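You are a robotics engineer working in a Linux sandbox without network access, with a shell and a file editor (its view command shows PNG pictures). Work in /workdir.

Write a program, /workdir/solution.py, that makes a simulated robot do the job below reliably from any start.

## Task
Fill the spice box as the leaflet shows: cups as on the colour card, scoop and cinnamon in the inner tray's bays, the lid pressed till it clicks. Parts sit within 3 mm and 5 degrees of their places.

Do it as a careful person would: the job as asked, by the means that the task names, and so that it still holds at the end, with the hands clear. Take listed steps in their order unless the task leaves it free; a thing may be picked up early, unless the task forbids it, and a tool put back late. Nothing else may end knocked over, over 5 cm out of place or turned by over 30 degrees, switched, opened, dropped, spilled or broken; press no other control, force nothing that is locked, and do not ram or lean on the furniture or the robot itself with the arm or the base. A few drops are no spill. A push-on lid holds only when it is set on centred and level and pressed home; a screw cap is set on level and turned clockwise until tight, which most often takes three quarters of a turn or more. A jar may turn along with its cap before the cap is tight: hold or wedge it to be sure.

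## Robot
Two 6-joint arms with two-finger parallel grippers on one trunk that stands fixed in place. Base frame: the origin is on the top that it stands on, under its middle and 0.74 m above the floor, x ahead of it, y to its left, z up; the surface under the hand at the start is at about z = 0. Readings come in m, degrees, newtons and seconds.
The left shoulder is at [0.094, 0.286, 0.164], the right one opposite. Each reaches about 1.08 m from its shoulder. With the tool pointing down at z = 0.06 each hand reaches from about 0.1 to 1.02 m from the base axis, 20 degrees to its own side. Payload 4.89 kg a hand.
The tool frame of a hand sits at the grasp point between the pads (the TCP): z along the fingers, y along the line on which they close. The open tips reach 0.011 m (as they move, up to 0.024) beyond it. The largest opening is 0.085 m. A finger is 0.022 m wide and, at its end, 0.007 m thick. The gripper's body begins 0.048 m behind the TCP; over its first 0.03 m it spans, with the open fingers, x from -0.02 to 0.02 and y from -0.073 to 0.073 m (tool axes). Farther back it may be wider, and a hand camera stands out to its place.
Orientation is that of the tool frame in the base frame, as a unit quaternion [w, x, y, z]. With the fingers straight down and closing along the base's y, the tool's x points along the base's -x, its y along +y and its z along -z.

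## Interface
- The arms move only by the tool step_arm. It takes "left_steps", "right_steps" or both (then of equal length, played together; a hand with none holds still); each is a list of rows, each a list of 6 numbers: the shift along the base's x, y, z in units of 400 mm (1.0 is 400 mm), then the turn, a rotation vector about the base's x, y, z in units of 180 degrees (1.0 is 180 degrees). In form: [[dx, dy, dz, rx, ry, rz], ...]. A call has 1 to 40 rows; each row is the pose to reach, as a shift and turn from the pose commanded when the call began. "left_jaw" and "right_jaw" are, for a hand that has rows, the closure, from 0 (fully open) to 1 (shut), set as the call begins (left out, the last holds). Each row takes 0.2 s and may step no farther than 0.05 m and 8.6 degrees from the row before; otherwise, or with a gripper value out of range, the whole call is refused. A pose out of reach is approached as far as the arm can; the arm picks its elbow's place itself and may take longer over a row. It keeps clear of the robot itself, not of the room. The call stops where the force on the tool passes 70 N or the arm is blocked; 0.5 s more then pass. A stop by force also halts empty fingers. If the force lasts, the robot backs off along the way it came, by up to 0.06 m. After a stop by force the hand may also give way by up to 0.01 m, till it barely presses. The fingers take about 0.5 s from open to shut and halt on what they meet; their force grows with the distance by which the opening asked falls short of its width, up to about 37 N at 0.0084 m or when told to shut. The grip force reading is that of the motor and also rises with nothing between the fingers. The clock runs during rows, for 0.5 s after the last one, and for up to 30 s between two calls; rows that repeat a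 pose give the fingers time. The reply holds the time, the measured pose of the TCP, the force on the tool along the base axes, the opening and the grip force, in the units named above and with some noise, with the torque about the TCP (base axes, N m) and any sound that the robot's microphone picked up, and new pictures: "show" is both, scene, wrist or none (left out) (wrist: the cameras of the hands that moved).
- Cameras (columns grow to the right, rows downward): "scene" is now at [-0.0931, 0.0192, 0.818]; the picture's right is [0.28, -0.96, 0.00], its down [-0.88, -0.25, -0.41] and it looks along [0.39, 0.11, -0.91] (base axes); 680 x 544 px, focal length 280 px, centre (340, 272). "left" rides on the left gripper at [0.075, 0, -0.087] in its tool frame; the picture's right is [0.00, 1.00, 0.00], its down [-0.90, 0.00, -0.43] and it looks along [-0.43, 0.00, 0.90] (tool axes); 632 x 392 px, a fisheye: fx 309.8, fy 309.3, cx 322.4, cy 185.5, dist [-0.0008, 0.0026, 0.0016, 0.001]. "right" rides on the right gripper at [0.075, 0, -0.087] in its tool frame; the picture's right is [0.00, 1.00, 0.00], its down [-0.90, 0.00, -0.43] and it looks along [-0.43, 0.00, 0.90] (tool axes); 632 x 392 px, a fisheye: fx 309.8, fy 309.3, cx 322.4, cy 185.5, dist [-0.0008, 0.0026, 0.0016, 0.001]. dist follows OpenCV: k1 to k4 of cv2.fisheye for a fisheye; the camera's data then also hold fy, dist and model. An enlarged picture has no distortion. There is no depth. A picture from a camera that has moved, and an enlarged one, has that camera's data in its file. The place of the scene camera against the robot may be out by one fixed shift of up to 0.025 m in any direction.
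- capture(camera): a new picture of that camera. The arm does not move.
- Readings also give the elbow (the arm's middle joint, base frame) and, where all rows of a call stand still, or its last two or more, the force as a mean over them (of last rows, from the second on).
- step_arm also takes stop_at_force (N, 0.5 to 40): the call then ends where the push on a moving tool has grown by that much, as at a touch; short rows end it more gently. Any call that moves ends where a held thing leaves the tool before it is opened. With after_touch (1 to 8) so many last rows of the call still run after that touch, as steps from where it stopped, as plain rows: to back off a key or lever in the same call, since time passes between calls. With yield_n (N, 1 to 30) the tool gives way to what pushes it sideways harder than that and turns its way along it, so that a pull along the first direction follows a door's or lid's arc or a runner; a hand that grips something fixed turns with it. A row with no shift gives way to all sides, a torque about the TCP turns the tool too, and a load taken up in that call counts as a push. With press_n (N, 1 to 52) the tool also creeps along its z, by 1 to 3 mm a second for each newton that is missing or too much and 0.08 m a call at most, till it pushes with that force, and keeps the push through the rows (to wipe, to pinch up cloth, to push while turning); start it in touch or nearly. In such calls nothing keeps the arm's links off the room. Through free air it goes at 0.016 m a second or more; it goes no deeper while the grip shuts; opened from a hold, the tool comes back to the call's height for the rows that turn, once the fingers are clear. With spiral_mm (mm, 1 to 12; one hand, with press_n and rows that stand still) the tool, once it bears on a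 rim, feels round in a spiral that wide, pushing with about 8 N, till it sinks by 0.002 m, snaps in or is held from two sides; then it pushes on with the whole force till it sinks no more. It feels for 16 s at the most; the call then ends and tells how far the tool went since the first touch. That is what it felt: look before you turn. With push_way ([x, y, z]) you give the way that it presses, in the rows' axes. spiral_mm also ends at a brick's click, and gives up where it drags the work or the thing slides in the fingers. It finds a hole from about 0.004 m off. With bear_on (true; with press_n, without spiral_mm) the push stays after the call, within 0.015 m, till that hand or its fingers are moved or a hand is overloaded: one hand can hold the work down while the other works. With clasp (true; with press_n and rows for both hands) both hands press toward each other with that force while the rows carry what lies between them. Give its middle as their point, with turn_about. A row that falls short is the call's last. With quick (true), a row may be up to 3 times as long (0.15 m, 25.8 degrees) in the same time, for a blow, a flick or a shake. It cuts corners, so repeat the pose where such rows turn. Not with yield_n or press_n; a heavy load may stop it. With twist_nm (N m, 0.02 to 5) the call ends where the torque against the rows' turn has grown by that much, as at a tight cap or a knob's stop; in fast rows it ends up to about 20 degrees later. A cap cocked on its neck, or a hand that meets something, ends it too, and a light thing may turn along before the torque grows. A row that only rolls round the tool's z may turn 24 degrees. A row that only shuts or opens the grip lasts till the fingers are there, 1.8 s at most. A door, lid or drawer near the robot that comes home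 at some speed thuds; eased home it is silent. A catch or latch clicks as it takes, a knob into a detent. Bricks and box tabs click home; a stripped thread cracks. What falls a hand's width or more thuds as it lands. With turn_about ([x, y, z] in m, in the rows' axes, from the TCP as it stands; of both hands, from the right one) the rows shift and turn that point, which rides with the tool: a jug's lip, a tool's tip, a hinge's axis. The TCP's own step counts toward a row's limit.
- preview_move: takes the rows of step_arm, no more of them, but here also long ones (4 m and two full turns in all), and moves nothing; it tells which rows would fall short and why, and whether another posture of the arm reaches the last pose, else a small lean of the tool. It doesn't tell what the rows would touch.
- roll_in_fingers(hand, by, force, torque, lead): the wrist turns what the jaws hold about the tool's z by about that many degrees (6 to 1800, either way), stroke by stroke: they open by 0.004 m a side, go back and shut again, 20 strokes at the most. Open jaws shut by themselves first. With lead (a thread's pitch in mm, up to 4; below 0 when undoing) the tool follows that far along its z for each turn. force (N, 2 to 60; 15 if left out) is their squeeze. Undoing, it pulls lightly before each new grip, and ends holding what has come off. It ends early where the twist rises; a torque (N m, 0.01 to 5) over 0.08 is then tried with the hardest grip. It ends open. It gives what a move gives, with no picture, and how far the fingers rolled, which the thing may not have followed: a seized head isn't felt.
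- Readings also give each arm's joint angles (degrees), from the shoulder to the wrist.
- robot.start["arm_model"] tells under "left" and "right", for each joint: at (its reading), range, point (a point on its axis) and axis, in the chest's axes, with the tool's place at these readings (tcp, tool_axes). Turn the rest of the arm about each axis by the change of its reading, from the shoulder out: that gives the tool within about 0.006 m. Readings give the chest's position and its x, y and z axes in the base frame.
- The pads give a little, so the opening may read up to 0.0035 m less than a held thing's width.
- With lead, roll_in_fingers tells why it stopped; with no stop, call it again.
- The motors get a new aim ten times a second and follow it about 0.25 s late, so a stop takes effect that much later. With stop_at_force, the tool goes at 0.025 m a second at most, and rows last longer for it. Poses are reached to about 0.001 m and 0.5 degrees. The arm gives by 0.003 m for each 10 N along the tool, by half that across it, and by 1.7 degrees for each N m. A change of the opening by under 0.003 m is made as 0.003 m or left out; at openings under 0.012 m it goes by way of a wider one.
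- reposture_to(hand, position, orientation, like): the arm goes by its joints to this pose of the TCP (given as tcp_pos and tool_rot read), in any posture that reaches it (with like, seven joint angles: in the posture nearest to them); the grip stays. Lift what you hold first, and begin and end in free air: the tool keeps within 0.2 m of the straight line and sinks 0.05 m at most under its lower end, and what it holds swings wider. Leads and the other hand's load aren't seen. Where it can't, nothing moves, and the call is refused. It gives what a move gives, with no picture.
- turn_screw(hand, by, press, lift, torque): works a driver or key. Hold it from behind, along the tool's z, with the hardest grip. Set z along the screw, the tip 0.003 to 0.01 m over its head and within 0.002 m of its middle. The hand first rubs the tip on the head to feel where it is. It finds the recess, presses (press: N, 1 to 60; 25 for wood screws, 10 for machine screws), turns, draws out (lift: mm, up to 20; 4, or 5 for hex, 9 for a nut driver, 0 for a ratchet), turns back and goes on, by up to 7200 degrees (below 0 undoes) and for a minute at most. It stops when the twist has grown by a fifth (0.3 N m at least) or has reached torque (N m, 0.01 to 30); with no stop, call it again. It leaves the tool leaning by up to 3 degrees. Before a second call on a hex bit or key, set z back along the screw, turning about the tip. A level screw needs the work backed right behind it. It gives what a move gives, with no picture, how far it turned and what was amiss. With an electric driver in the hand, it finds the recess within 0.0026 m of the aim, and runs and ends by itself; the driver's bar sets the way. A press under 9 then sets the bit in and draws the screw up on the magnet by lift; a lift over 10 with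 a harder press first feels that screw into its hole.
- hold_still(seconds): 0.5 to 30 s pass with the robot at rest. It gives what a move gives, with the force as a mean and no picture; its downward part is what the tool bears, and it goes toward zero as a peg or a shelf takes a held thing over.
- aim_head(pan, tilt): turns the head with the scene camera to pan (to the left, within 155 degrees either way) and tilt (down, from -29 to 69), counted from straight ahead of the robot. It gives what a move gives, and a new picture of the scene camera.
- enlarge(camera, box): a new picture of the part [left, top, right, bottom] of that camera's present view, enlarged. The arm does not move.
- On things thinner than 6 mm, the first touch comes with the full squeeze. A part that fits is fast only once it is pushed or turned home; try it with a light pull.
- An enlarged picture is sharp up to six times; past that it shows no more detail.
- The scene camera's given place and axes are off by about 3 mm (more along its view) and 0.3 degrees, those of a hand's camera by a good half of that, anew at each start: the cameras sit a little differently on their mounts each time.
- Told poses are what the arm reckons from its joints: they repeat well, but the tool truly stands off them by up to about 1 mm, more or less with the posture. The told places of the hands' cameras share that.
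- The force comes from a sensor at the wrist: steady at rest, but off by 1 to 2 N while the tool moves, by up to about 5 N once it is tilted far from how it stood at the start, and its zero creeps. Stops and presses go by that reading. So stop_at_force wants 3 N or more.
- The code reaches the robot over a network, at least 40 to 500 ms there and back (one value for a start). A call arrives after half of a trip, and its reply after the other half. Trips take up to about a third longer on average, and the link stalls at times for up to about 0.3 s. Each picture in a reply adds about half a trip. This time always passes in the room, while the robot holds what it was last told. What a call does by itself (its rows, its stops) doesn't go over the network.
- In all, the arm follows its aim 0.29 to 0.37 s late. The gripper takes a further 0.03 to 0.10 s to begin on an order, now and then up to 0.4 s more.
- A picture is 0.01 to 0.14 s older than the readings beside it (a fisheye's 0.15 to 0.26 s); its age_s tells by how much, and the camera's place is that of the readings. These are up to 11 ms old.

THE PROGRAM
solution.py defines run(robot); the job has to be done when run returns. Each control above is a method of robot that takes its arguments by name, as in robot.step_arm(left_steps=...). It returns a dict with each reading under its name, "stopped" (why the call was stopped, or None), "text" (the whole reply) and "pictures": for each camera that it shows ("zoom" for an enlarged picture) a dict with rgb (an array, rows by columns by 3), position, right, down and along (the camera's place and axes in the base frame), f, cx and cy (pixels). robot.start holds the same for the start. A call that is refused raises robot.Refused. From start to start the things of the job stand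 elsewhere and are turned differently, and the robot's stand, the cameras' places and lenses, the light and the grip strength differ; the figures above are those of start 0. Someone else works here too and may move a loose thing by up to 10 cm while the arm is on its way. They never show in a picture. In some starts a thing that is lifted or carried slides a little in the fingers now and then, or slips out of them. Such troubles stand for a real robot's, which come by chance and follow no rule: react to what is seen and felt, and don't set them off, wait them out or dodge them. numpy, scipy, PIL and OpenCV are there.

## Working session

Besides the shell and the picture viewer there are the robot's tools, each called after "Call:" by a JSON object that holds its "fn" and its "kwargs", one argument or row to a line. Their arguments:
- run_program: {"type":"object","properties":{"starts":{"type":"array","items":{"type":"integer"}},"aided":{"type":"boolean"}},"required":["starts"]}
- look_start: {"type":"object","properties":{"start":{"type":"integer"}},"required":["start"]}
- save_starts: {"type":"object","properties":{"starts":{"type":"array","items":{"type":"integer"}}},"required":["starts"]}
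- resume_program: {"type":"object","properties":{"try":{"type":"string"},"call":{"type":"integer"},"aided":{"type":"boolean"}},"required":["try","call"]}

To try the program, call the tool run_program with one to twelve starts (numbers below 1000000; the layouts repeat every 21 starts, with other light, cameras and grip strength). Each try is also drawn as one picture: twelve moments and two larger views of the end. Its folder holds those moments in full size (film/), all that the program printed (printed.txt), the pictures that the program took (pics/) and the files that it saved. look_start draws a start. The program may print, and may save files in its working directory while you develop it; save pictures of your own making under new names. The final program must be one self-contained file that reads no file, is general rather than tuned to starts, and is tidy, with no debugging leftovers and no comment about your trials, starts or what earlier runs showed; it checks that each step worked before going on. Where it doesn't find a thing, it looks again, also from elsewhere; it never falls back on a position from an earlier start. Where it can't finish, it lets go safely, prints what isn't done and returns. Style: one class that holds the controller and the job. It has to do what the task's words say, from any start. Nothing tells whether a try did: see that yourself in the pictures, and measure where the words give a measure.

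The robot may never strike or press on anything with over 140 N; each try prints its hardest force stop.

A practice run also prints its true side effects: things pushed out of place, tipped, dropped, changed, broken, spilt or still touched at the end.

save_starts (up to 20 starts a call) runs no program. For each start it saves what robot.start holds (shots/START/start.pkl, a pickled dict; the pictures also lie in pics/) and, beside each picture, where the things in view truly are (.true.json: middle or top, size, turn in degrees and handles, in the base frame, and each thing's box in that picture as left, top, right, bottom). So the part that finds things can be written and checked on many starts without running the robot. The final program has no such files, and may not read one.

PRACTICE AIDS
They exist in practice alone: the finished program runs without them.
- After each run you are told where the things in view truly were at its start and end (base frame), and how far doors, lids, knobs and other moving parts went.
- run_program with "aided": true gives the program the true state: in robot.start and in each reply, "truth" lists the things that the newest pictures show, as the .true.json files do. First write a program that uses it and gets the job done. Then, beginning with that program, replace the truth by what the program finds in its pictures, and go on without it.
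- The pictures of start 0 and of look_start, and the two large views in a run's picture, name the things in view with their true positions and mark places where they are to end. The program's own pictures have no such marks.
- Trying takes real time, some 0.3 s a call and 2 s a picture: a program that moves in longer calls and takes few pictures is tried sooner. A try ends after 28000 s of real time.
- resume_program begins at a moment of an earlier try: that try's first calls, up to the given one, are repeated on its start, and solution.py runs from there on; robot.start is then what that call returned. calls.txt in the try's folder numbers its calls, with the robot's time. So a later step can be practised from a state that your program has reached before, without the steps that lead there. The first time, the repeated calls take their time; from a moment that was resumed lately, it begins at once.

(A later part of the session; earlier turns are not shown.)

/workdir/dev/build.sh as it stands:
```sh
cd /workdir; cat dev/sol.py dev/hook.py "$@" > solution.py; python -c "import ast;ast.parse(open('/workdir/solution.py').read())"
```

```bash
cd /workdir; grep -E "STOP|SHORT|REFUSED|JUMP" runs/031_*/log.txt | grep -v scoop | head -40; echo; grep -E "ROLL|LOCATED|PICK|to \[" runs/031_start1017/log.txt runs/031_start1019/log.txt runs/031_start1014/log.txt
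```

```text
runs/031_start1008/log.txt: 104  167.1   STOP stopped in row 4 (right hand): the force on the tool changed by as much as  [0.4152, -0.2793, 0.0307] [0.0, 0.1, 0.3] 0.012
runs/031_start1008/log.txt: 146  239.9   STOP stopped in row 3 (right hand): the force on the tool changed by as much as  [0.4205, -0.2856, 0.0256] [1.0, -0.8, -0.7] 0.074
runs/031_start1008/log.txt: 181  323.7   STOP stopped in row 3 (right hand): the force on the tool changed by as much as  [0.4228, -0.2809, 0.0305] [1.2, -0.9, -0.1] 0.0705
runs/031_start1008/log.txt: 216  387.9   STOP stopped in row 3 (right hand): the force on the tool changed by as much as  [0.421, -0.2862, 0.0337] [1.7, -0.8, -1.2] 0.0688
runs/031_start1011/log.txt: 139  180.0   STOP stopped in row 4 (right hand): the force on the tool changed by as much as  [0.2817, -0.2452, 0.0249] [0.3, 0.1, 0.0] 0.0739
runs/031_start1011/log.txt: 176  252.8   STOP stopped in row 3 (right hand): the force on the tool changed by as much as  [0.2774, -0.2407, 0.0304] [0.3, -0.9, 0.3] 0.0709
runs/031_start1011/log.txt: 211  302.3   STOP stopped in row 3 (right hand): the force on the tool changed by as much as  [0.2793, -0.2452, 0.0312] [0.6, -0.2, 1.2] 0.0695
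runs/031_start1012/log.txt: 103  113.7   STOP stopped in row 4 (right hand): the force on the tool changed by as much as  [0.3313, -0.3367, 0.0336] [-1.0, -0.4, -0.3] 0.012
runs/031_start1012/log.txt: 145  163.8   STOP stopped in row 5 (right hand): the force on the tool changed by as much as  [0.3188, -0.3315, 0.0238] [0.8, 0.5, 1.1] 0.0739
runs/031_start1012/log.txt: 182  235.4   STOP stopped in row 5 (right hand): the force on the tool changed by as much as  [0.3195, -0.3341, 0.0236] [0.6, 0.7, 0.8] 0.0739
runs/031_start1012/log.txt: 218  284.9   STOP stopped in row 5 (right hand): the force on the tool changed by as much as  [0.3176, -0.3283, 0.0235] [0.4, 0.4, 1.5] 0.0716
runs/031_start1012/log.txt: 254  354.2   STOP stopped in row 5 (right hand): the force on the tool changed by as much as  [0.3136, -0.322, 0.0235] [0.1, 0.0, 1.4] 0.0739
runs/031_start1014/log.txt: 137  205.2   STOP stopped in row 5 (right hand): the force on the tool changed by as much as  [0.378, -0.2934, 0.0215] [-0.3, -1.4, 2.4] 0.0741
runs/031_start1014/log.txt: 199  350.2   STOP stopped in row 2 (right hand): the force on the tool changed by as much as  [0.3785, -0.2974, 0.0346] [-0.1, 0.0, 0.9] 0.0699
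runs/031_start1014/log.txt: 235  411.9   STOP stopped in row 3 (right hand): the force on the tool changed by as much as  [0.3744, -0.2891, 0.028] [-0.2, -1.0, 1.8] 0.0708
runs/031_start1019/log.txt: 103  164.2   STOP stopped in row 5 (right hand): the force on the tool changed by as much as  [0.3897, -0.2251, 0.0356] [0.4, 1.3, 1.6] 0.012
runs/031_start1019/log.txt: 146  237.8   STOP stopped in row 5 (right hand): the force on the tool changed by as much as  [0.3787, -0.2245, 0.024] [-0.9, -1.7, 0.2] 0.074
runs/031_start1019/log.txt: 182  321.8   STOP stopped in row 2 (right hand): the force on the tool changed by as much as  [0.381, -0.2189, 0.0281] [-1.1, -1.0, 0.1] 0.0712
runs/031_start1019/log.txt: 224  394.6   STOP stopped in row 5 (right hand): the force on the tool changed by as much as  [0.3977, -0.3632, 0.0335] [0.1, -0.2, 0.5] 0.012
runs/031_start1019/log.txt: 266  468.1   STOP stopped in row 3 (right hand): the force on the tool changed by as much as  [0.4039, -0.3649, 0.029] [0.1, 0.0, 0.9] 0.0704

runs/031_start1017/log.txt:  87  104.3 PICK scoop right w 0.074 [0.2789 -0.4592 0.0192 6 10]
runs/031_start1017/log.txt:  97  123.1   to [0.3606 -0.3219 0.0192 -74 10] spot
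runs/031_start1017/log.txt: 128  171.2   LOCATED scoop [0.3605 -0.3222 0.0000 17 0] roll 0  true ([0.361, -0.322, 0.007], 16.0, 0)
runs/031_start1017/log.txt: 136  177.9 ROLL [0.3619 -0.3268 0.0208 107 -25] [0.3579 -0.3137 0.0208 107 50]
runs/031_start1017/log.txt: 136  177.9 PICK scoop right w 0.074 [0.3619 -0.3268 0.0208 107 -25]
runs/031_start1017/log.txt: 161  216.2   LOCATED scoop [0.3605 -0.3222 0.0000 17 0] roll 0  true ([0.361, -0.322, 0.007], 16.0, 0)
runs/031_start1019/log.txt:  88  130.1 PICK scoop right w 0.012 [0.1813 -0.3177 0.0321 1 40]
runs/031_start1019/log.txt:  96  150.0   to [0.3876 -0.2242 0.0321 -29 40] spot
runs/031_start1019/log.txt: 127  206.2   LOCATED scoop [0.3808 -0.2209 0.0000 150 0] roll 0  true ([0.381, -0.22, 0.007], 150.0, 0)
runs/031_start1019/log.txt: 135  214.7 ROLL [0.3852 -0.2133 0.0208 60 50] [0.3783 -0.2252 0.0208 60 -25]
runs/031_start1019/log.txt: 135  214.7 PICK scoop right w 0.074 [0.3852 -0.2133 0.0208 60 50]
runs/031_start1019/log.txt: 169  298.6   LOCATED scoop [0.3835 -0.2146 0.0037 151 5] roll -0 UPTURNED true ([0.384, -0.216, 0.01], 151.0, 72)
runs/031_start1019/log.txt: 171  298.6 ROLL [0.3878 -0.2069 0.0208 61 50] [0.3812 -0.2188 0.0208 61 -25]
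runs/031_start1019/log.txt: 171  298.6 PICK scoop right w 0.074 [0.3878 -0.2069 0.0208 61 50]
runs/031_start1019/log.txt: 205  361.8   LOCATED scoop [0.3812 -0.2166 -0.0010 149 -6] roll -0 UPTURNED true ([0.383, -0.217, 0.007], 150.0, 179)
runs/031_start1019/log.txt: 209  361.8 PICK scoop right w 0.012 [0.3796 -0.2156 0.0301 -31 6]
runs/031_start1019/log.txt: 217  379.4   to [0.3961 -0.3632 0.0307 39 0] spot
runs/031_start1019/log.txt: 247  434.3   LOCATED scoop [0.4007 -0.3606 -0.0008 216 -7] roll 0 UPTURNED true ([0.403, -0.359, 0.007], -144.0, 179)
runs/031_start1019/log.txt: 255  443.7 ROLL [0.3955 -0.3534 0.0208 126 50] [0.4035 -0.3645 0.0208 126 -25]
runs/031_start1019/log.txt: 255  443.7 PICK scoop right w 0.074 [0.3955 -0.3534 0.0208 126 50]
runs/031_start1019/log.txt: 289  530.0   LOCATED scoop [0.3973 -0.3588 0.0024 214 2] roll 0 UPTURNED true ([0.399, -0.359, 0.01], -147.0, 72)
runs/031_start1019/log.txt: 291  530.0 ROLL [0.3924 -0.3515 0.0208 124 50] [0.4000 -0.3628 0.0208 124 -25]
runs/031_start1019/log.txt: 291  530.0 PICK scoop right w 0.074 [0.3924 -0.3515 0.0208 124 50]
runs/031_start1019/log.txt: 325  595.4   LOCATED scoop [0.3952 -0.3568 0.0000 209 0] roll 0  true ([0.396, -0.356, 0.007], -150.0, 0)
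runs/031_start1014/log.txt:  79  108.5 PICK scoop right w 0.012 [0.2438 -0.3472 0.0327 2 15]
runs/031_start1014/log.txt:  87  125.3   to [0.3897 -0.2960 0.0327 22 15] spot
runs/031_start1014/log.txt: 118  175.9   LOCATED scoop [0.3816 -0.3009 0.0000 24 0] roll 0  true ([0.382, -0.3, 0.007], 22.0, 0)
runs/031_start1014/log.txt: 126  183.4 ROLL [0.3835 -0.3054 0.0208 114 -25] [0.3780 -0.2929 0.0208 114 50]
runs/031_start1014/log.txt: 126  183.4 PICK scoop right w 0.074 [0.3835 -0.3054 0.0208 114 -25]
runs/031_start1014/log.txt: 160  265.4   LOCATED scoop [0.3848 -0.3060 0.0167 205 17] roll 0 UPTURNED true ([0.382, -0.304, 0.01], 24.0, 72)
runs/031_start1014/log.txt: 162  265.4 ROLL [0.3811 -0.2980 0.0208 115 50] [0.3869 -0.3104 0.0208 115 -25]
runs/031_start1014/log.txt: 162  265.4 PICK scoop right w 0.074 [0.3811 -0.2980 0.0208 115 50]
runs/031_start1014/log.txt: 187  329.6   LOCATED scoop [0.3822 -0.3057 0.0061 22 0] roll -0 UPTURNED true ([0.382, -0.304, 0.01], 24.0, 72)
runs/031_start1014/log.txt: 189  329.6 ROLL [0.3840 -0.3103 0.0208 112 -25] [0.3788 -0.2976 0.0208 112 50]
runs/031_start1014/log.txt: 189  329.6 PICK scoop right w 0.074 [0.3840 -0.3103 0.0208 112 -25]
runs/031_start1014/log.txt: 222  389.7   LOCATED scoop [0.3776 -0.2973 -0.0003 21 -5] roll -0 UPTURNED true ([0.377, -0.297, 0.007], 20.0, 179)
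runs/031_start1014/log.txt: 224  389.7 ROLL [0.3793 -0.3019 0.0208 111 -25] [0.3745 -0.2891 0.0208 111 50]
runs/031_start1014/log.txt: 224  389.7 PICK scoop right w 0.074 [0.3793 -0.3019 0.0208 111 -25]
runs/031_start1014/log.txt: 259  450.9   LOCATED scoop [0.3726 -0.2849 0.0000 20 0] roll 0  true ([0.373, -0.284, 0.007], 19.0, 0)
```

```bash
cd /workdir; sed -n '/ROLL/,$p' runs/031_start1017/log.txt | cut -c1-190 | head -20; echo; awk '$1>=160 && $1<=189' runs/031_start1014/log.txt | cut -c1-190 | head -30; grep -c "blocked" runs/031_*/log.txt
```

```text
 136  177.9 ROLL [0.3619 -0.3268 0.0208 107 -25] [0.3579 -0.3137 0.0208 107 50]
 136  177.9 PICK scoop right w 0.074 [0.3619 -0.3268 0.0208 107 -25]
 139  184.3   fit #43 pick scoop [0.3626 -0.3269 -0.0001 17 0] q 0.33 d(2.1 -4.8 -0.1 -0.0 0.0 0.0) err(1.6 -4.9 -0.1 0.9deg)
 139  184.3   picked False w 0.0851 dz 38.8
 139  184.3 LOCATE scoop
 156  202.5   fallen scoop views #47 54 q 0.87 [0.3605 -0.3222 0.0024 17 0] q 0.39 [0.3393 -0.3500 -0.0003 273 8] found
 161  216.2   fit #49 check_face scoop [0.3606 -0.3222 0.0003 16 -0] q 0.96 d(0.1 0.0 0.3 -1.0 -0.0 -0.0) err(-0.4 -0.2 0.3 0.1deg)
 161  216.2   LOCATED scoop [0.3605 -0.3222 0.0000 17 0] roll 0  true ([0.361, -0.322, 0.007], 16.0, 0)

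 160  265.4   fit #48 check_face scoop [0.3846 -0.3051 0.0167 205 18] q 0.36 d(-0.3 0.9 -0.1 -0.2 0.8 -0.0) err(2.6 -1.1 23.7 -179.1deg TILT 72)
 160  265.4   LOCATED scoop [0.3848 -0.3060 0.0167 205 17] roll 0 UPTURNED true ([0.382, -0.304, 0.01], 24.0, 72)
 162  265.4 ROLL [0.3811 -0.2980 0.0208 115 50] [0.3869 -0.3104 0.0208 115 -25]
 162  265.4 PICK scoop right w 0.074 [0.3811 -0.2980 0.0208 115 50]
 165  273.6   fit #49 pick scoop [0.3844 -0.3025 0.0167 209 17] q 0.40 d(-0.4 3.5 -0.0 4.3 -0.0 -0.0) err(2.4 1.5 23.7 -174.6deg TILT 72)
 165  273.6   picked False w 0.0852 dz 38.1
 165  273.6 LOCATE scoop
 182  295.4   fallen scoop views #53 216 q 0.41 [0.3816 -0.3040 0.0037 19 -0] q 0.34 [0.1937 -0.2501 0.0189 245 -10] NOT FOUND
 182  295.4   fallen scoop views #53 54 q 0.56 [0.3822 -0.3057 0.0061 22 0] q 0.42 [0.5958 -0.2805 -0.0017 271 2] found
 187  329.6   fit #55 check_face scoop [0.3829 -0.3067 0.0061 24 0] q 0.27 d(0.7 -1.0 0.1 2.2 -0.0 0.0) err(0.9 -2.7 13.1 0.3deg TILT 72)
 187  329.6   LOCATED scoop [0.3822 -0.3057 0.0061 22 0] roll -0 UPTURNED true ([0.382, -0.304, 0.01], 24.0, 72)
 189  329.6 ROLL [0.3840 -0.3103 0.0208 112 -25] [0.3788 -0.2976 0.0208 112 50]
 189  329.6 PICK scoop right w 0.074 [0.3840 -0.3103 0.0208 112 -25]
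runs/031_start1008/log.txt:0
runs/031_start1011/log.txt:0
runs/031_start1012/log.txt:0
runs/031_start1014/log.txt:0
runs/031_start1017/log.txt:0
runs/031_start1019/log.txt:0
```

```bash
cd /workdir; sh dev/build.sh
```

```text
(no output)
```

Call:
{"fn": "run_program", "kwargs": {
  "starts": [1009,1011,1012,1020,1021,1022,1023,1024,1025,1026,1027],
  "aided": true
}}

```text
start 1009: the program ran to its end; ended at 744 s after 548 calls; force stops 0; side effects: none; picture: runs/032_start1009/film.png
truly, at the start (base frame, m): spice box middle [0.146, 0.198, 0.037], turned -31.0 degrees; salt cup middle [0.359, 0.276, 0.019], turned 93.0 degrees; turmeric cup middle [0.345, 0.111, 0.019], turned 1.0 degrees; chilli cup middle [0.463, 0.123, 0.019], turned -93.0 degrees; cardamom cup middle [0.188, 0.574, 0.019], turned -144.0 degrees; mustard seed cup middle [0.244, 0.386, 0.019], turned -146.0 degrees; coriander cup middle [0.417, 0.411, 0.019], turned 98.0 degrees; cumin cup middle [0.402, 0.545, 0.019], turned 5.0 degrees; inner tray middle [0.216, -0.086, 0.014], turned 53.0 degrees; spice scoop middle [0.447, -0.227, 0.007], turned -93.0 degrees; cinnamon bundle middle [0.24, -0.274, 0.009], turned -57.0 degrees; spice box lid middle [0.458, -0.038, 0.02], turned -90.0 degrees; colour card middle [0.677, -0.161, 0.124], turned -90.0 degrees; spice box leaflet middle [0.639, 0.289, 0.133], turned -88.0 degrees
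truly, at the end (base frame, m): spice box middle [0.147, 0.198, 0.037], turned -31.0 degrees; salt cup middle [0.148, 0.196, 0.023], turned 64.0 degrees; turmeric cup middle [0.088, 0.198, 0.023], turned -29.0 degrees; chilli cup middle [0.116, 0.147, 0.023], turned -123.0 degrees; cardamom cup middle [0.176, 0.147, 0.023], turned 171.0 degrees; mustard seed cup middle [0.207, 0.198, 0.023], turned -146.0 degrees; coriander cup middle [0.176, 0.25, 0.023], turned 98.0 degrees; cumin cup middle [0.117, 0.248, 0.023], turned 20.0 degrees; inner tray middle [0.147, 0.198, 0.056], turned 90.0 degrees; spice scoop middle [0.106, 0.197, 0.052], turned -90.0 degrees; cinnamon bundle middle [0.192, 0.198, 0.052], turned -89.0 degrees; spice box lid middle [0.147, 0.198, 0.082], turned -90.0 degrees; colour card middle [0.677, -0.161, 0.124], turned -90.0 degrees
The spice box is filled and its lid has clicked shut.
END 2.2 0.5 1.5 0.0 1.2 1.0 1.0 0.0/0 2.8/1T118 1.6/0 0.0 {'scoo': 3}

start 1011: the program ran to its end; ended at 673 s after 547 calls; force stops 0; side effects: none; picture: runs/032_start1011/film.png
truly, at the start (base frame, m): spice box middle [0.286, 0.109, 0.037], turned -88.0 degrees; salt cup middle [0.372, 0.453, 0.019], turned 177.0 degrees; turmeric cup middle [0.218, 0.413, 0.019], turned 118.0 degrees; chilli cup middle [0.478, 0.461, 0.019], turned 154.0 degrees; cardamom cup middle [0.475, 0.188, 0.019], turned 65.0 degrees; mustard seed cup middle [0.442, 0.328, 0.019], turned -73.0 degrees; coriander cup middle [0.242, 0.309, 0.019], turned 54.0 degrees; cumin cup middle [0.126, 0.27, 0.019], turned -46.0 degrees; inner tray middle [0.167, -0.106, 0.014], turned -85.0 degrees; spice scoop middle [0.093, -0.267, 0.007], turned 4.0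 degrees; cinnamon bundle middle [0.374, -0.291, 0.009], turned -83.0 degrees; spice box lid middle [0.455, -0.119, 0.02], turned -91.0 degrees; spice box leaflet middle [0.649, 0.342, 0.133], turned -92.0 degrees; colour card middle [0.682, -0.085, 0.124], turned -90.0 degrees
truly, at the end (base frame, m): spice box middle [0.287, 0.109, 0.037], turned -88.0 degrees; salt cup middle [0.288, 0.108, 0.023], turned 177.0 degrees; turmeric cup middle [0.229, 0.108, 0.023], turned 118.0 degrees; chilli cup middle [0.258, 0.057, 0.023], turned -160.0 degrees; cardamom cup middle [0.317, 0.057, 0.023], turned 36.0 degrees; mustard seed cup middle [0.347, 0.109, 0.023], turned -74.0 degrees; coriander cup middle [0.316, 0.159, 0.023], turned -6.0 degrees; cumin cup middle [0.257, 0.158, 0.023], turned -31.0 degrees; inner tray middle [0.288, 0.108, 0.056], turned -90.0 degrees; spice scoop middle [0.246, 0.109, 0.052], turned -90.0 degrees; cinnamon bundle middle [0.329, 0.108, 0.054], turned -90.0 degrees; spice box lid middle [0.287, 0.109, 0.082], turned -91.0 degrees
The spice box is filled and its lid has clicked shut.
END 1.4 1.0 1.0 1.4 2.2 1.2 1.0 1.4/0 1.0/0 1.2/0 0.0 {'scoo': 4}

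start 1012: the program ran to its end; ended at 479 s after 390 calls; force stops 0; side effects: none; picture: runs/032_start1012/film.png
truly, at the start (base frame, m): spice box middle [0.298, 0.1, 0.037], turned -90.0 degrees; salt cup middle [0.294, 0.276, 0.019], turned 70.0 degrees; turmeric cup middle [0.257, 0.591, 0.019], turned -16.0 degrees; chilli cup middle [0.421, 0.422, 0.019], turned -140.0 degrees; cardamom cup middle [0.445, 0.283, 0.019], turned -105.0 degrees; mustard seed cup middle [0.31, 0.434, 0.019], turned -102.0 degrees; coriander cup middle [0.196, 0.332, 0.019], turned 116.0 degrees; cumin cup middle [0.143, 0.199, 0.019], turned 125.0 degrees; inner tray middle [0.206, -0.146, 0.014], turned 175.0 degrees; spice scoop middle [0.251, -0.312, 0.007], turned 100.0 degrees; cinnamon bundle middle [0.515, -0.26, 0.009], turned -24.0 degrees; spice box lid middle [0.447, -0.089, 0.02], turned -94.0 degrees; colour card middle [0.682, -0.085, 0.124], turned -90.0 degrees; spice box leaflet middle [0.644, 0.299, 0.133], turned -85.0 degrees
truly, at the end (base frame, m): spice box middle [0.298, 0.1, 0.037], turned -90.0 degrees; salt cup middle [0.299, 0.1, 0.023], turned 71.0 degrees; turmeric cup middle [0.239, 0.099, 0.023], turned -17.0 degrees; chilli cup middle [0.269, 0.049, 0.023], turned -154.0 degrees; cardamom cup middle [0.328, 0.049, 0.023], turned -119.0 degrees; mustard seed cup middle [0.356, 0.101, 0.023], turned -102.0 degrees; coriander cup middle [0.328, 0.151, 0.023], turned 56.0 degrees; cumin cup middle [0.269, 0.15, 0.023], turned 141.0 degrees; inner tray middle [0.299, 0.101, 0.056], turned -90.0 degrees; spice scoop middle [0.257, 0.101, 0.052], turned -90.0 degrees; cinnamon bundle middle [0.341, 0.101, 0.054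], turned -89.0 degrees; spice box lid middle [0.298, 0.1, 0.082], turned -94.0 degrees
The spice box is filled and its lid has clicked shut.
END 1.0 0.5 0.5 1.0 1.2 0.5 1.4 1.4/0 1.3/1 1.6/0 0.0 {}

start 1020: the program ran to its end; ended at 685 s after 428 calls; force stops 0; side effects: none; picture: runs/032_start1020/film.png
truly, at the start (base frame, m): spice box middle [0.292, 0.077, 0.037], turned -88.0 degrees; salt cup middle [0.484, 0.256, 0.019], turned 39.0 degrees; turmeric cup middle [0.377, 0.347, 0.019], turned 79.0 degrees; chilli cup middle [0.391, 0.229, 0.019], turned -100.0 degrees; cardamom cup middle [0.478, 0.486, 0.019], turned 0.0 degrees; mustard seed cup middle [0.236, 0.551, 0.019], turned 13.0 degrees; coriander cup middle [0.287, 0.412, 0.019], turned 110.0 degrees; cumin cup middle [0.077, 0.14, 0.019], turned 8.0 degrees; inner tray middle [0.161, -0.127, 0.014], turned -2.0 degrees; spice scoop middle [0.306, -0.224, 0.007], turned -137.0 degrees; cinnamon bundle middle [0.21, -0.279, 0.009], turned -41.0 degrees; spice box lid middle [0.473, -0.04, 0.02], turned -90.0 degrees; colour card middle [0.682, -0.085, 0.124], turned -90.0 degrees; spice box leaflet middle [0.662, 0.311, 0.133], turned -88.0 degrees
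truly, at the end (base frame, m): spice box middle [0.293, 0.078, 0.037], turned -88.0 degrees; salt cup middle [0.292, 0.077, 0.023], turned 39.0 degrees; turmeric cup middle [0.233, 0.078, 0.023], turned 79.0 degrees; chilli cup middle [0.262, 0.027, 0.023], turned -116.0 degrees; cardamom cup middle [0.324, 0.026, 0.023], turned -15.0 degrees; mustard seed cup middle [0.352, 0.078, 0.023], turned 16.0 degrees; coriander cup middle [0.323, 0.129, 0.023], turned 124.0 degrees; cumin cup middle [0.263, 0.129, 0.023], turned 22.0 degrees; inner tray middle [0.293, 0.078, 0.056], turned 90.0 degrees; spice scoop middle [0.252, 0.077, 0.052], turned -90.0 degrees; cinnamon bundle middle [0.335, 0.078, 0.054], turned -90.0 degrees; spice box lid middle [0.293, 0.078, 0.082], turned -90.0 degrees
The spice box is filled and its lid has clicked shut.
END 1.4 1.8 1.5 1.0 0.5 0.5 0.0 0.0/0 0.2/0 1.6/0 0.0 {}

start 1021: the program ran to its end; ended at 644 s after 387 calls; force stops 0; side effects: none; picture: runs/032_start1021/film.png
truly, at the start (base frame, m): spice box middle [0.292, 0.069, 0.037], turned -94.0 degrees; salt cup middle [0.116, 0.096, 0.019], turned -130.0 degrees; turmeric cup middle [0.25, 0.566, 0.019], turned -161.0 degrees; chilli cup middle [0.445, 0.477, 0.019], turned 159.0 degrees; cardamom cup middle [0.382, 0.265, 0.019], turned -107.0 degrees; mustard seed cup middle [0.073, 0.213, 0.019], turned -19.0 degrees; coriander cup middle [0.415, 0.371, 0.019], turned -66.0 degrees; cumin cup middle [0.469, 0.145, 0.019], turned 98.0 degrees; inner tray middle [0.174, -0.156, 0.014], turned -99.0 degrees; spice scoop middle [0.487, -0.287, 0.007], turned 115.0 degrees; cinnamon bundle middle [0.316, -0.183, 0.009], turned -71.0 degrees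; spice box lid middle [0.473, -0.04, 0.02], turned -90.0 degrees; spice box leaflet middle [0.649, 0.332, 0.133], turned -89.0 degrees; colour card middle [0.682, -0.085, 0.124], turned -90.0 degrees
truly, at the end (base frame, m): spice box middle [0.292, 0.07, 0.037], turned -94.0 degrees; salt cup middle [0.293, 0.069, 0.023], turned -101.0 degrees; turmeric cup middle [0.233, 0.069, 0.023], turned 169.0 degrees; chilli cup middle [0.263, 0.019, 0.023], turned 159.0 degrees; cardamom cup middle [0.322, 0.018, 0.023], turned -107.0 degrees; mustard seed cup middle [0.351, 0.068, 0.023], turned 25.0 degrees; coriander cup middle [0.323, 0.12, 0.023], turned -21.0 degrees; cumin cup middle [0.262, 0.121, 0.023], turned 68.0 degrees; inner tray middle [0.292, 0.07, 0.056], turned -90.0 degrees; spice scoop middle [0.25, 0.071, 0.052], turned -90.0 degrees; cinnamon bundle middle [0.335, 0.07, 0.054], turned -90.0 degrees; spice box lid middle [0.292, 0.07, 0.082], turned -90.0 degrees
The spice box is filled and its lid has clicked shut.
END 1.4 1.0 0.5 1.0 0.5 1.9 2.0 0.0/0 0.8/0 1.0/0 0.0 {}

start 1022: the program ran to its end; ended at 630 s after 469 calls; force stops 0; side effects: none; picture: runs/032_start1022/film.png
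truly, at the start (base frame, m): spice box middle [0.298, 0.1, 0.037], turned -90.0 degrees; salt cup middle [0.327, 0.316, 0.019], turned -115.0 degrees; turmeric cup middle [0.144, 0.569, 0.019], turned -129.0 degrees; chilli cup middle [0.477, 0.068, 0.019], turned 89.0 degrees; cardamom cup middle [0.446, 0.181, 0.019], turned 3.0 degrees; mustard seed cup middle [0.228, 0.379, 0.019], turned -92.0 degrees; coriander cup middle [0.441, 0.37, 0.019], turned -148.0 degrees; cumin cup middle [0.103, 0.044, 0.019], turned -169.0 degrees; inner tray middle [0.211, -0.133, 0.014], turned 58.0 degrees; spice scoop middle [0.19, -0.312, 0.007], turned 124.0 degrees; cinnamon bundle middle [0.296, -0.342, 0.009], turned 42.0 degrees; spice box lid middle [0.467, -0.085, 0.02], turned -86.0 degrees; spice box leaflet middle [0.647, 0.355, 0.133], turned -97.0 degrees; colour card middle [0.682, -0.085, 0.124], turned -90.0 degrees
truly, at the end (base frame, m): spice box middle [0.298, 0.1, 0.037], turned -90.0 degrees; salt cup middle [0.299, 0.099, 0.023], turned -115.0 degrees; turmeric cup middle [0.24, 0.099, 0.023], turned -129.0 degrees; chilli cup middle [0.269, 0.048, 0.023], turned 14.0 degrees; cardamom cup middle [0.328, 0.048, 0.023], turned 3.0 degrees; mustard seed cup middle [0.359, 0.101, 0.023], turned -93.0 degrees; coriander cup middle [0.328, 0.151, 0.023], turned -89.0 degrees; cumin cup middle [0.269, 0.15, 0.023], turned -80.0 degrees; inner tray middle [0.299, 0.099, 0.056], turned 90.0 degrees; spice scoop middle [0.258, 0.1, 0.052], turned -90.0 degrees; cinnamon bundle middle [0.341, 0.1, 0.054], turned 90.0 degrees; spice box lid middle [0.298, 0.1, 0.082], turned -88.0 degrees
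The spice box is filled and its lid has clicked shut.
END 1.4 1.0 1.0 1.4 1.2 0.5 2.2 1.4/0 0.8/0 2.2/0 0.0 {'scoo': 3}

start 1023: the program ran to its end; ended at 714 s after 510 calls; force stops 0; side effects: none; picture: runs/032_start1023/film.png
truly, at the start (base frame, m): spice box middle [0.237, 0.152, 0.037], turned -91.0 degrees; salt cup middle [0.195, 0.31, 0.019], turned -118.0 degrees; turmeric cup middle [0.312, 0.522, 0.019], turned -26.0 degrees; chilli cup middle [0.196, 0.402, 0.019], turned 127.0 degrees; cardamom cup middle [0.373, 0.614, 0.019], turned -74.0 degrees; mustard seed cup middle [0.289, 0.385, 0.019], turned -152.0 degrees; coriander cup middle [0.427, 0.312, 0.019], turned 119.0 degrees; cumin cup middle [0.173, 0.51, 0.019], turned -105.0 degrees; inner tray middle [0.192, -0.095, 0.014], turned 173.0 degrees; spice scoop middle [0.043, -0.258, 0.007], turned 179.0 degrees; cinnamon bundle middle [0.283, -0.28, 0.009], turned 150.0 degrees; spice box lid middle [0.423, 0.01, 0.02], turned -90.0 degrees; colour card middle [0.632, -0.035, 0.124], turned -90.0 degrees
truly, at the end (base frame, m): spice box middle [0.238, 0.152, 0.037], turned -91.0 degrees; salt cup middle [0.239, 0.152, 0.023], turned -164.0 degrees; turmeric cup middle [0.179, 0.153, 0.023], turned -26.0 degrees; chilli cup middle [0.208, 0.101, 0.023], turned -159.0 degrees; cardamom cup middle [0.268, 0.102, 0.023], turned -74.0 degrees; mustard seed cup middle [0.297, 0.153, 0.023], turned -153.0 degrees; coriander cup middle [0.268, 0.204, 0.023], turned 119.0 degrees; cumin cup middle [0.208, 0.204, 0.023], turned -104.0 degrees; inner tray middle [0.239, 0.153, 0.056], turned -89.0 degrees; spice scoop middle [0.196, 0.154, 0.052], turned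 -90.0 degrees; cinnamon bundle middle [0.28, 0.153, 0.054], turned 90.0 degrees; spice box lid middle [0.238, 0.152, 0.082], turned -90.0 degrees
The spice box is filled and its lid has clicked shut.
END 1.0 1.2 0.5 1.0 1.0 1.0 1.0 1.4/1 1.0/0 2.0/0 0.0 {}

start 1024: the program ran to its end; ended at 597 s after 440 calls; force stops 0; side effects: none; picture: runs/032_start1024/film.png
truly, at the start (base frame, m): spice box middle [0.28, 0.027, 0.037], turned -101.0 degrees; salt cup middle [0.35, 0.196, 0.019], turned 26.0 degrees; turmeric cup middle [0.355, 0.385, 0.019], turned -62.0 degrees; chilli cup middle [0.347, 0.277, 0.019], turned 90.0 degrees; cardamom cup middle [0.235, 0.43, 0.019], turned -27.0 degrees; mustard seed cup middle [0.409, 0.508, 0.019], turned -16.0 degrees; coriander cup middle [0.193, 0.336, 0.019], turned 24.0 degrees; cumin cup middle [0.462, 0.116, 0.019], turned 52.0 degrees; inner tray middle [0.242, -0.212, 0.014], turned -20.0 degrees; spice scoop middle [0.22, -0.411, 0.007], turned 23.0 degrees; cinnamon bundle middle [0.196, -0.501, 0.009], turned -94.0 degrees; spice box lid middle [0.473, -0.14, 0.02], turned -90.0 degrees; colour card middle [0.682, -0.185, 0.124], turned -90.0 degrees; spice box leaflet middle [0.646, 0.207, 0.133], turned -96.0 degrees
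truly, at the end (base frame, m): spice box middle [0.281, 0.027, 0.037], turned -101.0 degrees; salt cup middle [0.281, 0.026, 0.023], turned 25.0 degrees; turmeric cup middle [0.222, 0.027, 0.023], turned -63.0 degrees; chilli cup middle [0.251, -0.024, 0.023], turned 75.0 degrees; cardamom cup middle [0.311, -0.024, 0.023], turned -56.0 degrees; mustard seed cup middle [0.34, 0.026, 0.023], turned -16.0 degrees; coriander cup middle [0.31, 0.079, 0.023], turned -6.0 degrees; cumin cup middle [0.251, 0.078, 0.023], turned 51.0 degrees; inner tray middle [0.281, 0.027, 0.056], turned -91.0 degrees; spice scoop middle [0.239, 0.028, 0.052], turned -91.0 degrees; cinnamon bundle middle [0.324, 0.027, 0.054], turned 90.0 degrees; spice box lid middle [0.281, 0.027, 0.082], turned -89.0 degrees; colour card middle [0.682, -0.185, 0.124], turned -90.0 degrees
The spice box is filled and its lid has clicked shut.
END 1.0 0.5 0.5 0.0 0.5 1.0 1.0 0.0/-1 0.8/0 1.0/-1 0.0 {'card': 3}

start 1025: the program ran to its end; ended at 634 s after 439 calls; force stops 0; side effects: none; picture: runs/032_start1025/film.png
truly, at the start (base frame, m): spice box middle [0.217, 0.132, 0.037], turned 3.0 degrees; salt cup middle [0.386, 0.123, 0.019], turned 154.0 degrees; turmeric cup middle [0.455, 0.469, 0.019], turned -55.0 degrees; chilli cup middle [0.15, 0.309, 0.019], turned 127.0 degrees; cardamom cup middle [0.477, 0.191, 0.019], turned 113.0 degrees; mustard seed cup middle [0.051, 0.214, 0.019], turned -26.0 degrees; coriander cup middle [0.331, 0.392, 0.019], turned -18.0 degrees; cumin cup middle [0.38, 0.252, 0.019], turned 106.0 degrees; inner tray middle [0.229, -0.124, 0.014], turned -97.0 degrees; spice scoop middle [0.419, -0.302, 0.007], turned 30.0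 degrees; cinnamon bundle middle [0.541, -0.317, 0.009], turned -14.0 degrees; spice box lid middle [0.473, -0.04, 0.02], turned -90.0 degrees; colour card middle [0.682, -0.085, 0.124], turned -90.0 degrees; spice box leaflet middle [0.651, 0.333, 0.133], turned -88.0 degrees
truly, at the end (base frame, m): spice box middle [0.217, 0.133, 0.037], turned 3.0 degrees; salt cup middle [0.217, 0.131, 0.023], turned 124.0 degrees; turmeric cup middle [0.157, 0.133, 0.023], turned -53.0 degrees; chilli cup middle [0.188, 0.081, 0.023], turned -173.0 degrees; cardamom cup middle [0.247, 0.081, 0.023], turned 113.0 degrees; mustard seed cup middle [0.275, 0.133, 0.023], turned 94.0 degrees; coriander cup middle [0.246, 0.185, 0.023], turned 12.0 degrees; cumin cup middle [0.188, 0.184, 0.023], turned 106.0 degrees; inner tray middle [0.218, 0.133, 0.056], turned -90.0 degrees; spice scoop middle [0.176, 0.132, 0.052], turned -89.0 degrees; cinnamon bundle middle [0.26, 0.133, 0.054], turned -90.0 degrees; spice box lid middle [0.217, 0.133, 0.082], turned -91.0 degrees
The spice box is filled and its lid has clicked shut.
END 2.0 1.0 1.0 1.0 0.5 1.0 1.0 1.0/0 0.8/0 1.6/1 0.0 {'lid': 3}

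start 1026: the program ran to its end; ended at 701 s after 465 calls; force stops 0; side effects: none; picture: runs/032_start1026/film.png
truly, at the start (base frame, m): spice box middle [0.293, -0.004, 0.037], turned -88.0 degrees; salt cup middle [0.368, 0.222, 0.019], turned 176.0 degrees; turmeric cup middle [0.497, 0.389, 0.019], turned -50.0 degrees; chilli cup middle [0.271, 0.204, 0.019], turned -98.0 degrees; cardamom cup middle [0.459, 0.277, 0.019], turned 169.0 degrees; mustard seed cup middle [0.178, 0.476, 0.019], turned -55.0 degrees; coriander cup middle [0.069, 0.204, 0.019], turned 147.0 degrees; cumin cup middle [0.466, 0.125, 0.019], turned -21.0 degrees; inner tray middle [0.399, -0.45, 0.014], turned 84.0 degrees; spice scoop middle [0.265, -0.154, 0.007], turned -167.0 degrees; cinnamon bundle middle [0.172, -0.191, 0.009], turned 176.0 degrees; spice box lid middle [0.473, -0.14, 0.02], turned -90.0 degrees; colour card middle [0.682, -0.185, 0.124], turned -90.0 degrees; spice box leaflet middle [0.658, 0.201, 0.133], turned -89.0 degrees
truly, at the end (base frame, m): spice box middle [0.294, -0.004, 0.037], turned -88.0 degrees; salt cup middle [0.294, -0.004, 0.023], turned 177.0 degrees; turmeric cup middle [0.235, -0.004, 0.023], turned -50.0 degrees; chilli cup middle [0.263, -0.055, 0.023], turned -129.0 degrees; cardamom cup middle [0.323, -0.055, 0.023], turned 170.0 degrees; mustard seed cup middle [0.354, -0.004, 0.023], turned -55.0 degrees; coriander cup middle [0.323, 0.046, 0.023], turned 132.0 degrees; cumin cup middle [0.265, 0.047, 0.023], turned -20.0 degrees; inner tray middle [0.294, -0.004, 0.056], turned 90.0 degrees; spice scoop middle [0.253, -0.005, 0.052], turned -90.0 degrees; cinnamon bundle middle [0.336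, -0.003, 0.054], turned -90.0 degrees; spice box lid middle [0.294, -0.004, 0.082], turned -90.0 degrees; colour card middle [0.682, -0.185, 0.124], turned -90.0 degrees
The spice box is filled and its lid has clicked shut.
END 0.0 0.5 1.5 0.0 0.5 1.2 1.0 0.0/0 1.0/0 1.6/0 0.0 {'must': 3}

start 1027: the program ran to its end; ended at 548 s after 402 calls; force stops 0; side effects: none; picture: runs/032_start1027/film.png
truly, at the start (base frame, m): spice box middle [0.221, 0.022, 0.037], turned -166.0 degrees; salt cup middle [0.293, 0.349, 0.019], turned 130.0 degrees; turmeric cup middle [0.052, 0.229, 0.019], turned 160.0 degrees; chilli cup middle [0.449, 0.329, 0.019], turned -34.0 degrees; cardamom cup middle [0.05, 0.116, 0.019], turned -155.0 degrees; mustard seed cup middle [0.447, 0.192, 0.019], turned -146.0 degrees; coriander cup middle [0.433, 0.07, 0.019], turned 117.0 degrees; cumin cup middle [0.395, 0.447, 0.019], turned -164.0 degrees; inner tray middle [0.151, -0.237, 0.014], turned -112.0 degrees; spice scoop middle [0.391, -0.372, 0.007], turned -122.0 degrees; cinnamon bundle middle [0.264, -0.469, 0.009], turned -125.0 degrees; spice box lid middle [0.469, -0.203, 0.02], turned -90.0 degrees; colour card middle [0.682, -0.185, 0.124], turned -90.0 degrees; spice box leaflet middle [0.634, 0.227, 0.133], turned -92.0 degrees
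truly, at the end (base frame, m): spice box middle [0.222, 0.023, 0.037], turned -166.0 degrees; salt cup middle [0.222, 0.023, 0.023], turned 99.0 degrees; turmeric cup middle [0.163, 0.022, 0.023], turned 69.0 degrees; chilli cup middle [0.192, -0.029, 0.023], turned -33.0 degrees; cardamom cup middle [0.251, -0.028, 0.023], turned -108.0 degrees; mustard seed cup middle [0.281, 0.023, 0.023], turned -132.0 degrees; coriander cup middle [0.251, 0.074, 0.023], turned 117.0 degrees; cumin cup middle [0.192, 0.074, 0.023], turned -166.0 degrees; inner tray middle [0.222, 0.023, 0.056], turned -90.0 degrees; spice scoop middle [0.179, 0.023, 0.052], turned -90.0 degrees; cinnamon bundle middle [0.264, 0.024, 0.054], turned -90.0 degrees; spice box lid middle [0.222, 0.023, 0.082], turned -90.0 degrees; colour card middle [0.682, -0.185, 0.124], turned -90.0 degrees
The spice box is filled and its lid has clicked shut.
END 0.0 0.5 1.0 1.0 0.5 0.5 0.0 0.0/0 1.0/0 0.8/0 0.0 {}
```

```bash
cd /workdir; grep -n -E "cinnamon" runs/032_start1009/log.txt | cut -c1-200 | head -40; cat dev/show.py
```

```text
2:  11   17.8   fit #3 find cinnamon [0.2425 -0.2759 0.0007 123 0] q 0.83 d(1.5 -0.9 0.7 -0.1 0.0 0.0) err(2.5 -1.9 0.7 0.3deg)
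158: 384  533.0 PICK cinnamon right w 0.072 [0.2433 -0.2754 0.0229 33 5]
159: 387  537.2   fit #90 pick cinnamon [0.2403 -0.2746 0.0001 123 0] q 0.83 d(-2.2 1.3 0.1 0.0 0.0 -0.0) err(0.3 -0.6 0.1 0.3deg)
160: 392  544.2   fit #91 check_load cinnamon [0.2405 -0.2749 0.0000 124 -0] q 1.00 d(0.2 -0.3 0.0 0.2 0.0 0.0) err(0.5 0.1 0.0 -0.5deg)
168: 396  550.8 LOCATE cinnamon
169: 412  563.1   fallen cinnamon views #95 54 q 0.83 [0.2591 -0.2275 0.0017 125 0] q 0.17 [-0.0035 -0.0124 0.0517 -11 19] found
170: 412  563.1   LOCATED cinnamon [0.2591 -0.2275 0.0000 125 0] roll 0  true ([0.259, -0.227, 0.007], -55.0, 118)
172: 419  572.9 PICK cinnamon right w 0.072 [0.2591 -0.2275 0.0220 35 0]
173: 422  578.5   fit #98 pick cinnamon [0.2586 -0.2278 0.0001 125 0] q 0.58 d(-0.5 -0.3 0.1 -0.1 0.0 0.0) err(-0.4 -0.8 6.1 -0.2deg TILT 118)
174: 429  588.7   fit #99 check_load cinnamon [0.2587 -0.2277 0.0001 125 0] q 0.70 d(0.1 0.1 0.1 0.1 0.0 0.0) err(-1.3 -0.7 6.1 -0.0deg TILT 118)
177: 433  596.0   fit #100 check_load cinnamon [0.1888 0.1976 0.0903 89 0] q 0.66 d(-1.0 0.3 0.4 -0.7 -0.0 0.0) err(-2.2 -0.4 7.3 -0.7deg TILT 118)
183: 443  608.5   fit #102 inspect cinnamon [0.1911 0.1975 0.0450 91 0] q 0.75 d(1.1 -0.3 -0.0 0.8 0.0 0.0) err(-0.9 -0.5 6.0 -0.0deg TILT 118)
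# usage: show.py run out cols id id ...   draws logged views with their fits
import sys,pickle,cv2,numpy as np
sys.path.insert(0,'/workdir/dev')
import sol
def blank():
    s=sol.SpiceBoxFiller.__new__(sol.SpiceBoxFiller); s.shapes=s.build_shapes(); s.load=None; s.tries=dict.fromkeys(sol.PARTS,0); s.places={}; s.upturned=set(); return s
def load(run): return pickle.load(open('/workdir/runs/%s/data.pkl'%run,'rb'))
def view(d):
    v=dict(d); v.setdefault('height_slack',.003 if d['tag']=='survey' and d['n']<140 else .0007); v['rgb']=cv2.imdecode(d['png'],1); v['log']=np.log(v['rgb'].astype(np.float32)+12); return v
def draw(s,v,fits,k=1.0):
    im=cv2.resize(v['rgb'][...,::-1].copy(),None,fx=k,fy=k,interpolation=cv2.INTER_CUBIC)
    for n,p in fits:
        pts=s.outline(v,n,p)[0]; vis=s.visible(v,pts)
        for (x,y),o in zip(s.project(v,pts)*k,vis):
            cv2.circle(im,(int(x*16-8),int(y*16-8)),14,(255,0,255) if o else (255,128,0),-1,cv2.LINE_AA,4)
    cv2.putText(im,'#%d %s'%(v['id'],v['tag']),(4,16),0,.55,(0,0,255),2); return im
def sheet(ims,cols,out):
    h=max(i.shape[0] for i in ims); w=max(i.shape[1] for i in ims)
    S=np.zeros((h*-(-len(ims)//cols),w*cols,3),np.uint8)
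    for j,i in enumerate(ims): S[j//cols*h:j//cols*h+i.shape[0],j%cols*w:j%cols*w+i.shape[1]]=i
    cv2.imwrite(out,S)
if __name__=='__main__':
    s=blank(); D=load(sys.argv[1]); ims=[]
    for i in sys.argv[4:]:
        v=view(D[int(i.rstrip('r'))]); ims.append(draw(s,v,[] if i[-1]=='r' else [(f[1],f[4]) for f in v['fits']][-9:],min(1,632/v['rgb'].shape[1])))
    sheet(ims,int(sys.argv[3]),sys.argv[2])
```

```bash
cd /workdir; grep -E "PICK|FAILED|LOCATED|ROLL|JUMP|SET ASIDE|HEARD|picked False" runs/032_start1011/log.txt | cut -c1-160 | tail -30; echo;  grep -E "PICK|FAILED|LOCATED|ROLL|JUMP|SET ASIDE|HEARD|picked False" runs/032_start1025/log.txt | cut -c1-160 | tail -14; grep -c blocked runs/032_*/log.txt
```

```text
  86   95.6 PICK salt left w 0.03 [0.3698 0.4445 0.0490 -30 0]
 110  127.5 PICK cardamom left w 0.03 [0.4764 0.1837 0.0490 -30 0]
 136  160.3 PICK chilli left w 0.03 [0.4802 0.4545 0.0490 15 0]
 160  195.3 PICK turmeric left w 0.054 [0.2236 0.4103 0.0328 0 20]
 185  227.8 PICK turmeric left w 0.03 [0.3200 0.4000 0.0490 0 0]
 210  261.5 PICK cumin left w 0.054 [0.1278 0.2627 0.0328 -60 20]
 234  291.6 PICK cumin left w 0.03 [0.1200 0.1600 0.0490 -60 0]
 263  324.1 PICK coriander left w 0.054 [0.2434 0.3035 0.0318 -30 10]
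 288  355.7 PICK coriander left w 0.03 [0.3000 0.2800 0.0490 -90 0]
 312  386.2 PICK mustard left w 0.03 [0.4400 0.3207 0.0490 -0 0]
 336  417.4 PICK tray left w 0.021 [0.1726 -0.1052 0.0353 -60 0]
 364  457.6 PICK cinnamon right w 0.072 [0.3790 -0.2934 0.0220 6 0]
 395  491.5 PICK scoop right w 0.074 [0.0968 -0.2593 0.0204 94 20]
 402  504.1   picked False w 0.0836 dz 4.2
 424  530.9   LOCATED scoop [0.0935 -0.2674 0.0000 5 0] roll 0  true ([0.093, -0.267, 0.007], 4.0, 0)
 444  536.9 PICK scoop right w 0.074 [0.0931 -0.2625 0.0208 95 25]
 469  572.8 PICK scoop right w 0.012 [0.1238 -0.1632 0.0307 140 0]
 494  604.0 PICK scoop right w 0.012 [0.2457 0.1008 0.0757 90 0]
 519  631.5 PICK lid right w 0.028 [0.4612 -0.1181 0.0447 30 0]
 545  665.2   HEARD snap

 183  240.3 PICK turmeric left w 0.03 [0.4519 0.4652 0.0490 -0 0]
 209  280.7 PICK cumin left w 0.03 [0.3774 0.2501 0.0490 -60 0]
 234  315.4 PICK coriander left w 0.03 [0.3289 0.3882 0.0490 30 0]
 258  352.3 PICK mustard left w 0.054 [0.0516 0.2113 0.0318 -75 10]
 284  394.1 PICK mustard left w 0.03 [0.1200 0.0200 0.0490 -165 0]
 308  430.8 PICK tray left w 0.021 [0.2307 -0.1224 0.0353 -75 0]
 334  471.0 PICK cinnamon right w 0.072 [0.5422 -0.3137 0.0220 77 0]
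 358  506.3 PICK scoop right w 0.012 [0.4247 -0.2961 0.0307 30 0]
 382  544.6 PICK lid right w 0.028 [0.4730 -0.0353 0.0447 45 0]
 383  544.6   JUMP spice box lid [0.473, -0.04, 0.02] -90.0 -> [0.419, -0.006, 0.02] -91.0 tilt 0
 385  550.4   picked False w 0.0424 dz 29.1
 402  566.2   LOCATED lid [0.4174 -0.0066 0.0000 0 0] roll 0  true ([0.418, -0.006, 0.02], -91.0, 0)
 409  585.1 PICK lid right w 0.028 [0.4174 -0.0066 0.0447 60 0]
 437  625.6   HEARD snap
runs/032_start1009/log.txt:0
runs/032_start1011/log.txt:0
runs/032_start1012/log.txt:0
runs/032_start1020/log.txt:0
runs/032_start1021/log.txt:0
runs/032_start1022/log.txt:0
runs/032_start1023/log.txt:5
runs/032_start1024/log.txt:0
runs/032_start1025/log.txt:0
runs/032_start1026/log.txt:0
runs/032_start1027/log.txt:0
```

```bash
cd /workdir; grep -B3 -A2 blocked runs/032_start1023/log.txt | cut -c1-220 | head -50; python dev/show.py 032_start1009 /tmp/a.png 2 90r 98r 102r 100r
```

```text
 412  577.3   fit #94 pick scoop [0.0324 -0.2556 0.0000 181 0] q 0.02 d(-9.9 2.7 0.0 2.5 0.0 0.0) err(-99.6 -23.6 0.0 1.0deg)
 412  577.3   picked False w 0.0836 dz 38.6
 412  577.3 LOCATE scoop
 415  579.9   STOP stopped in row 4 (right hand): the arm was blocked (forearm on something ou [0.0389, -0.2025, 0.1927] [0.2, 0.5, -0.6] 0.084
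 425  588.8   STOP stopped in row 9 (right hand): the arm was blocked; the commanded pose is n [0.0744, -0.1962, 0.2039] [-0.1, -0.1, -0.2] 0.084
 427  592.5   STOP stopped in row 3 (right hand): the arm was blocked; the commanded pose is n [0.0444, -0.1864, 0.2057] [0.6, 0.3, 0.0] 0.084
 429  594.0   STOP stopped in row 11 (right hand): the arm was blocked (forearm on something o [0.0107, -0.1692, 0.2068] [0.5, 0.4, -0.3] 0.0836
 435  600.5   STOP stopped in row 13 (right hand): the arm was blocked; the commanded pose is  [-0.0087, -0.2455, 0.1955] [0.6, 0.4, -0.6] 0.084
 439  607.5   fallen scoop views #98 54 q 0.71 [0.1318 -0.2313 0.0016 180 1] q 0.43 [0.1775 -0.2396 0.0055 341 -4] found
 444  620.0   fit #100 check_face scoop [0.1312 -0.2315 0.0003 180 -0] q 1.00 d(-0.6 -0.2 0.3 0.4 -0.0 0.0) err(-0.8 0.5 0.3 0.2deg)
```

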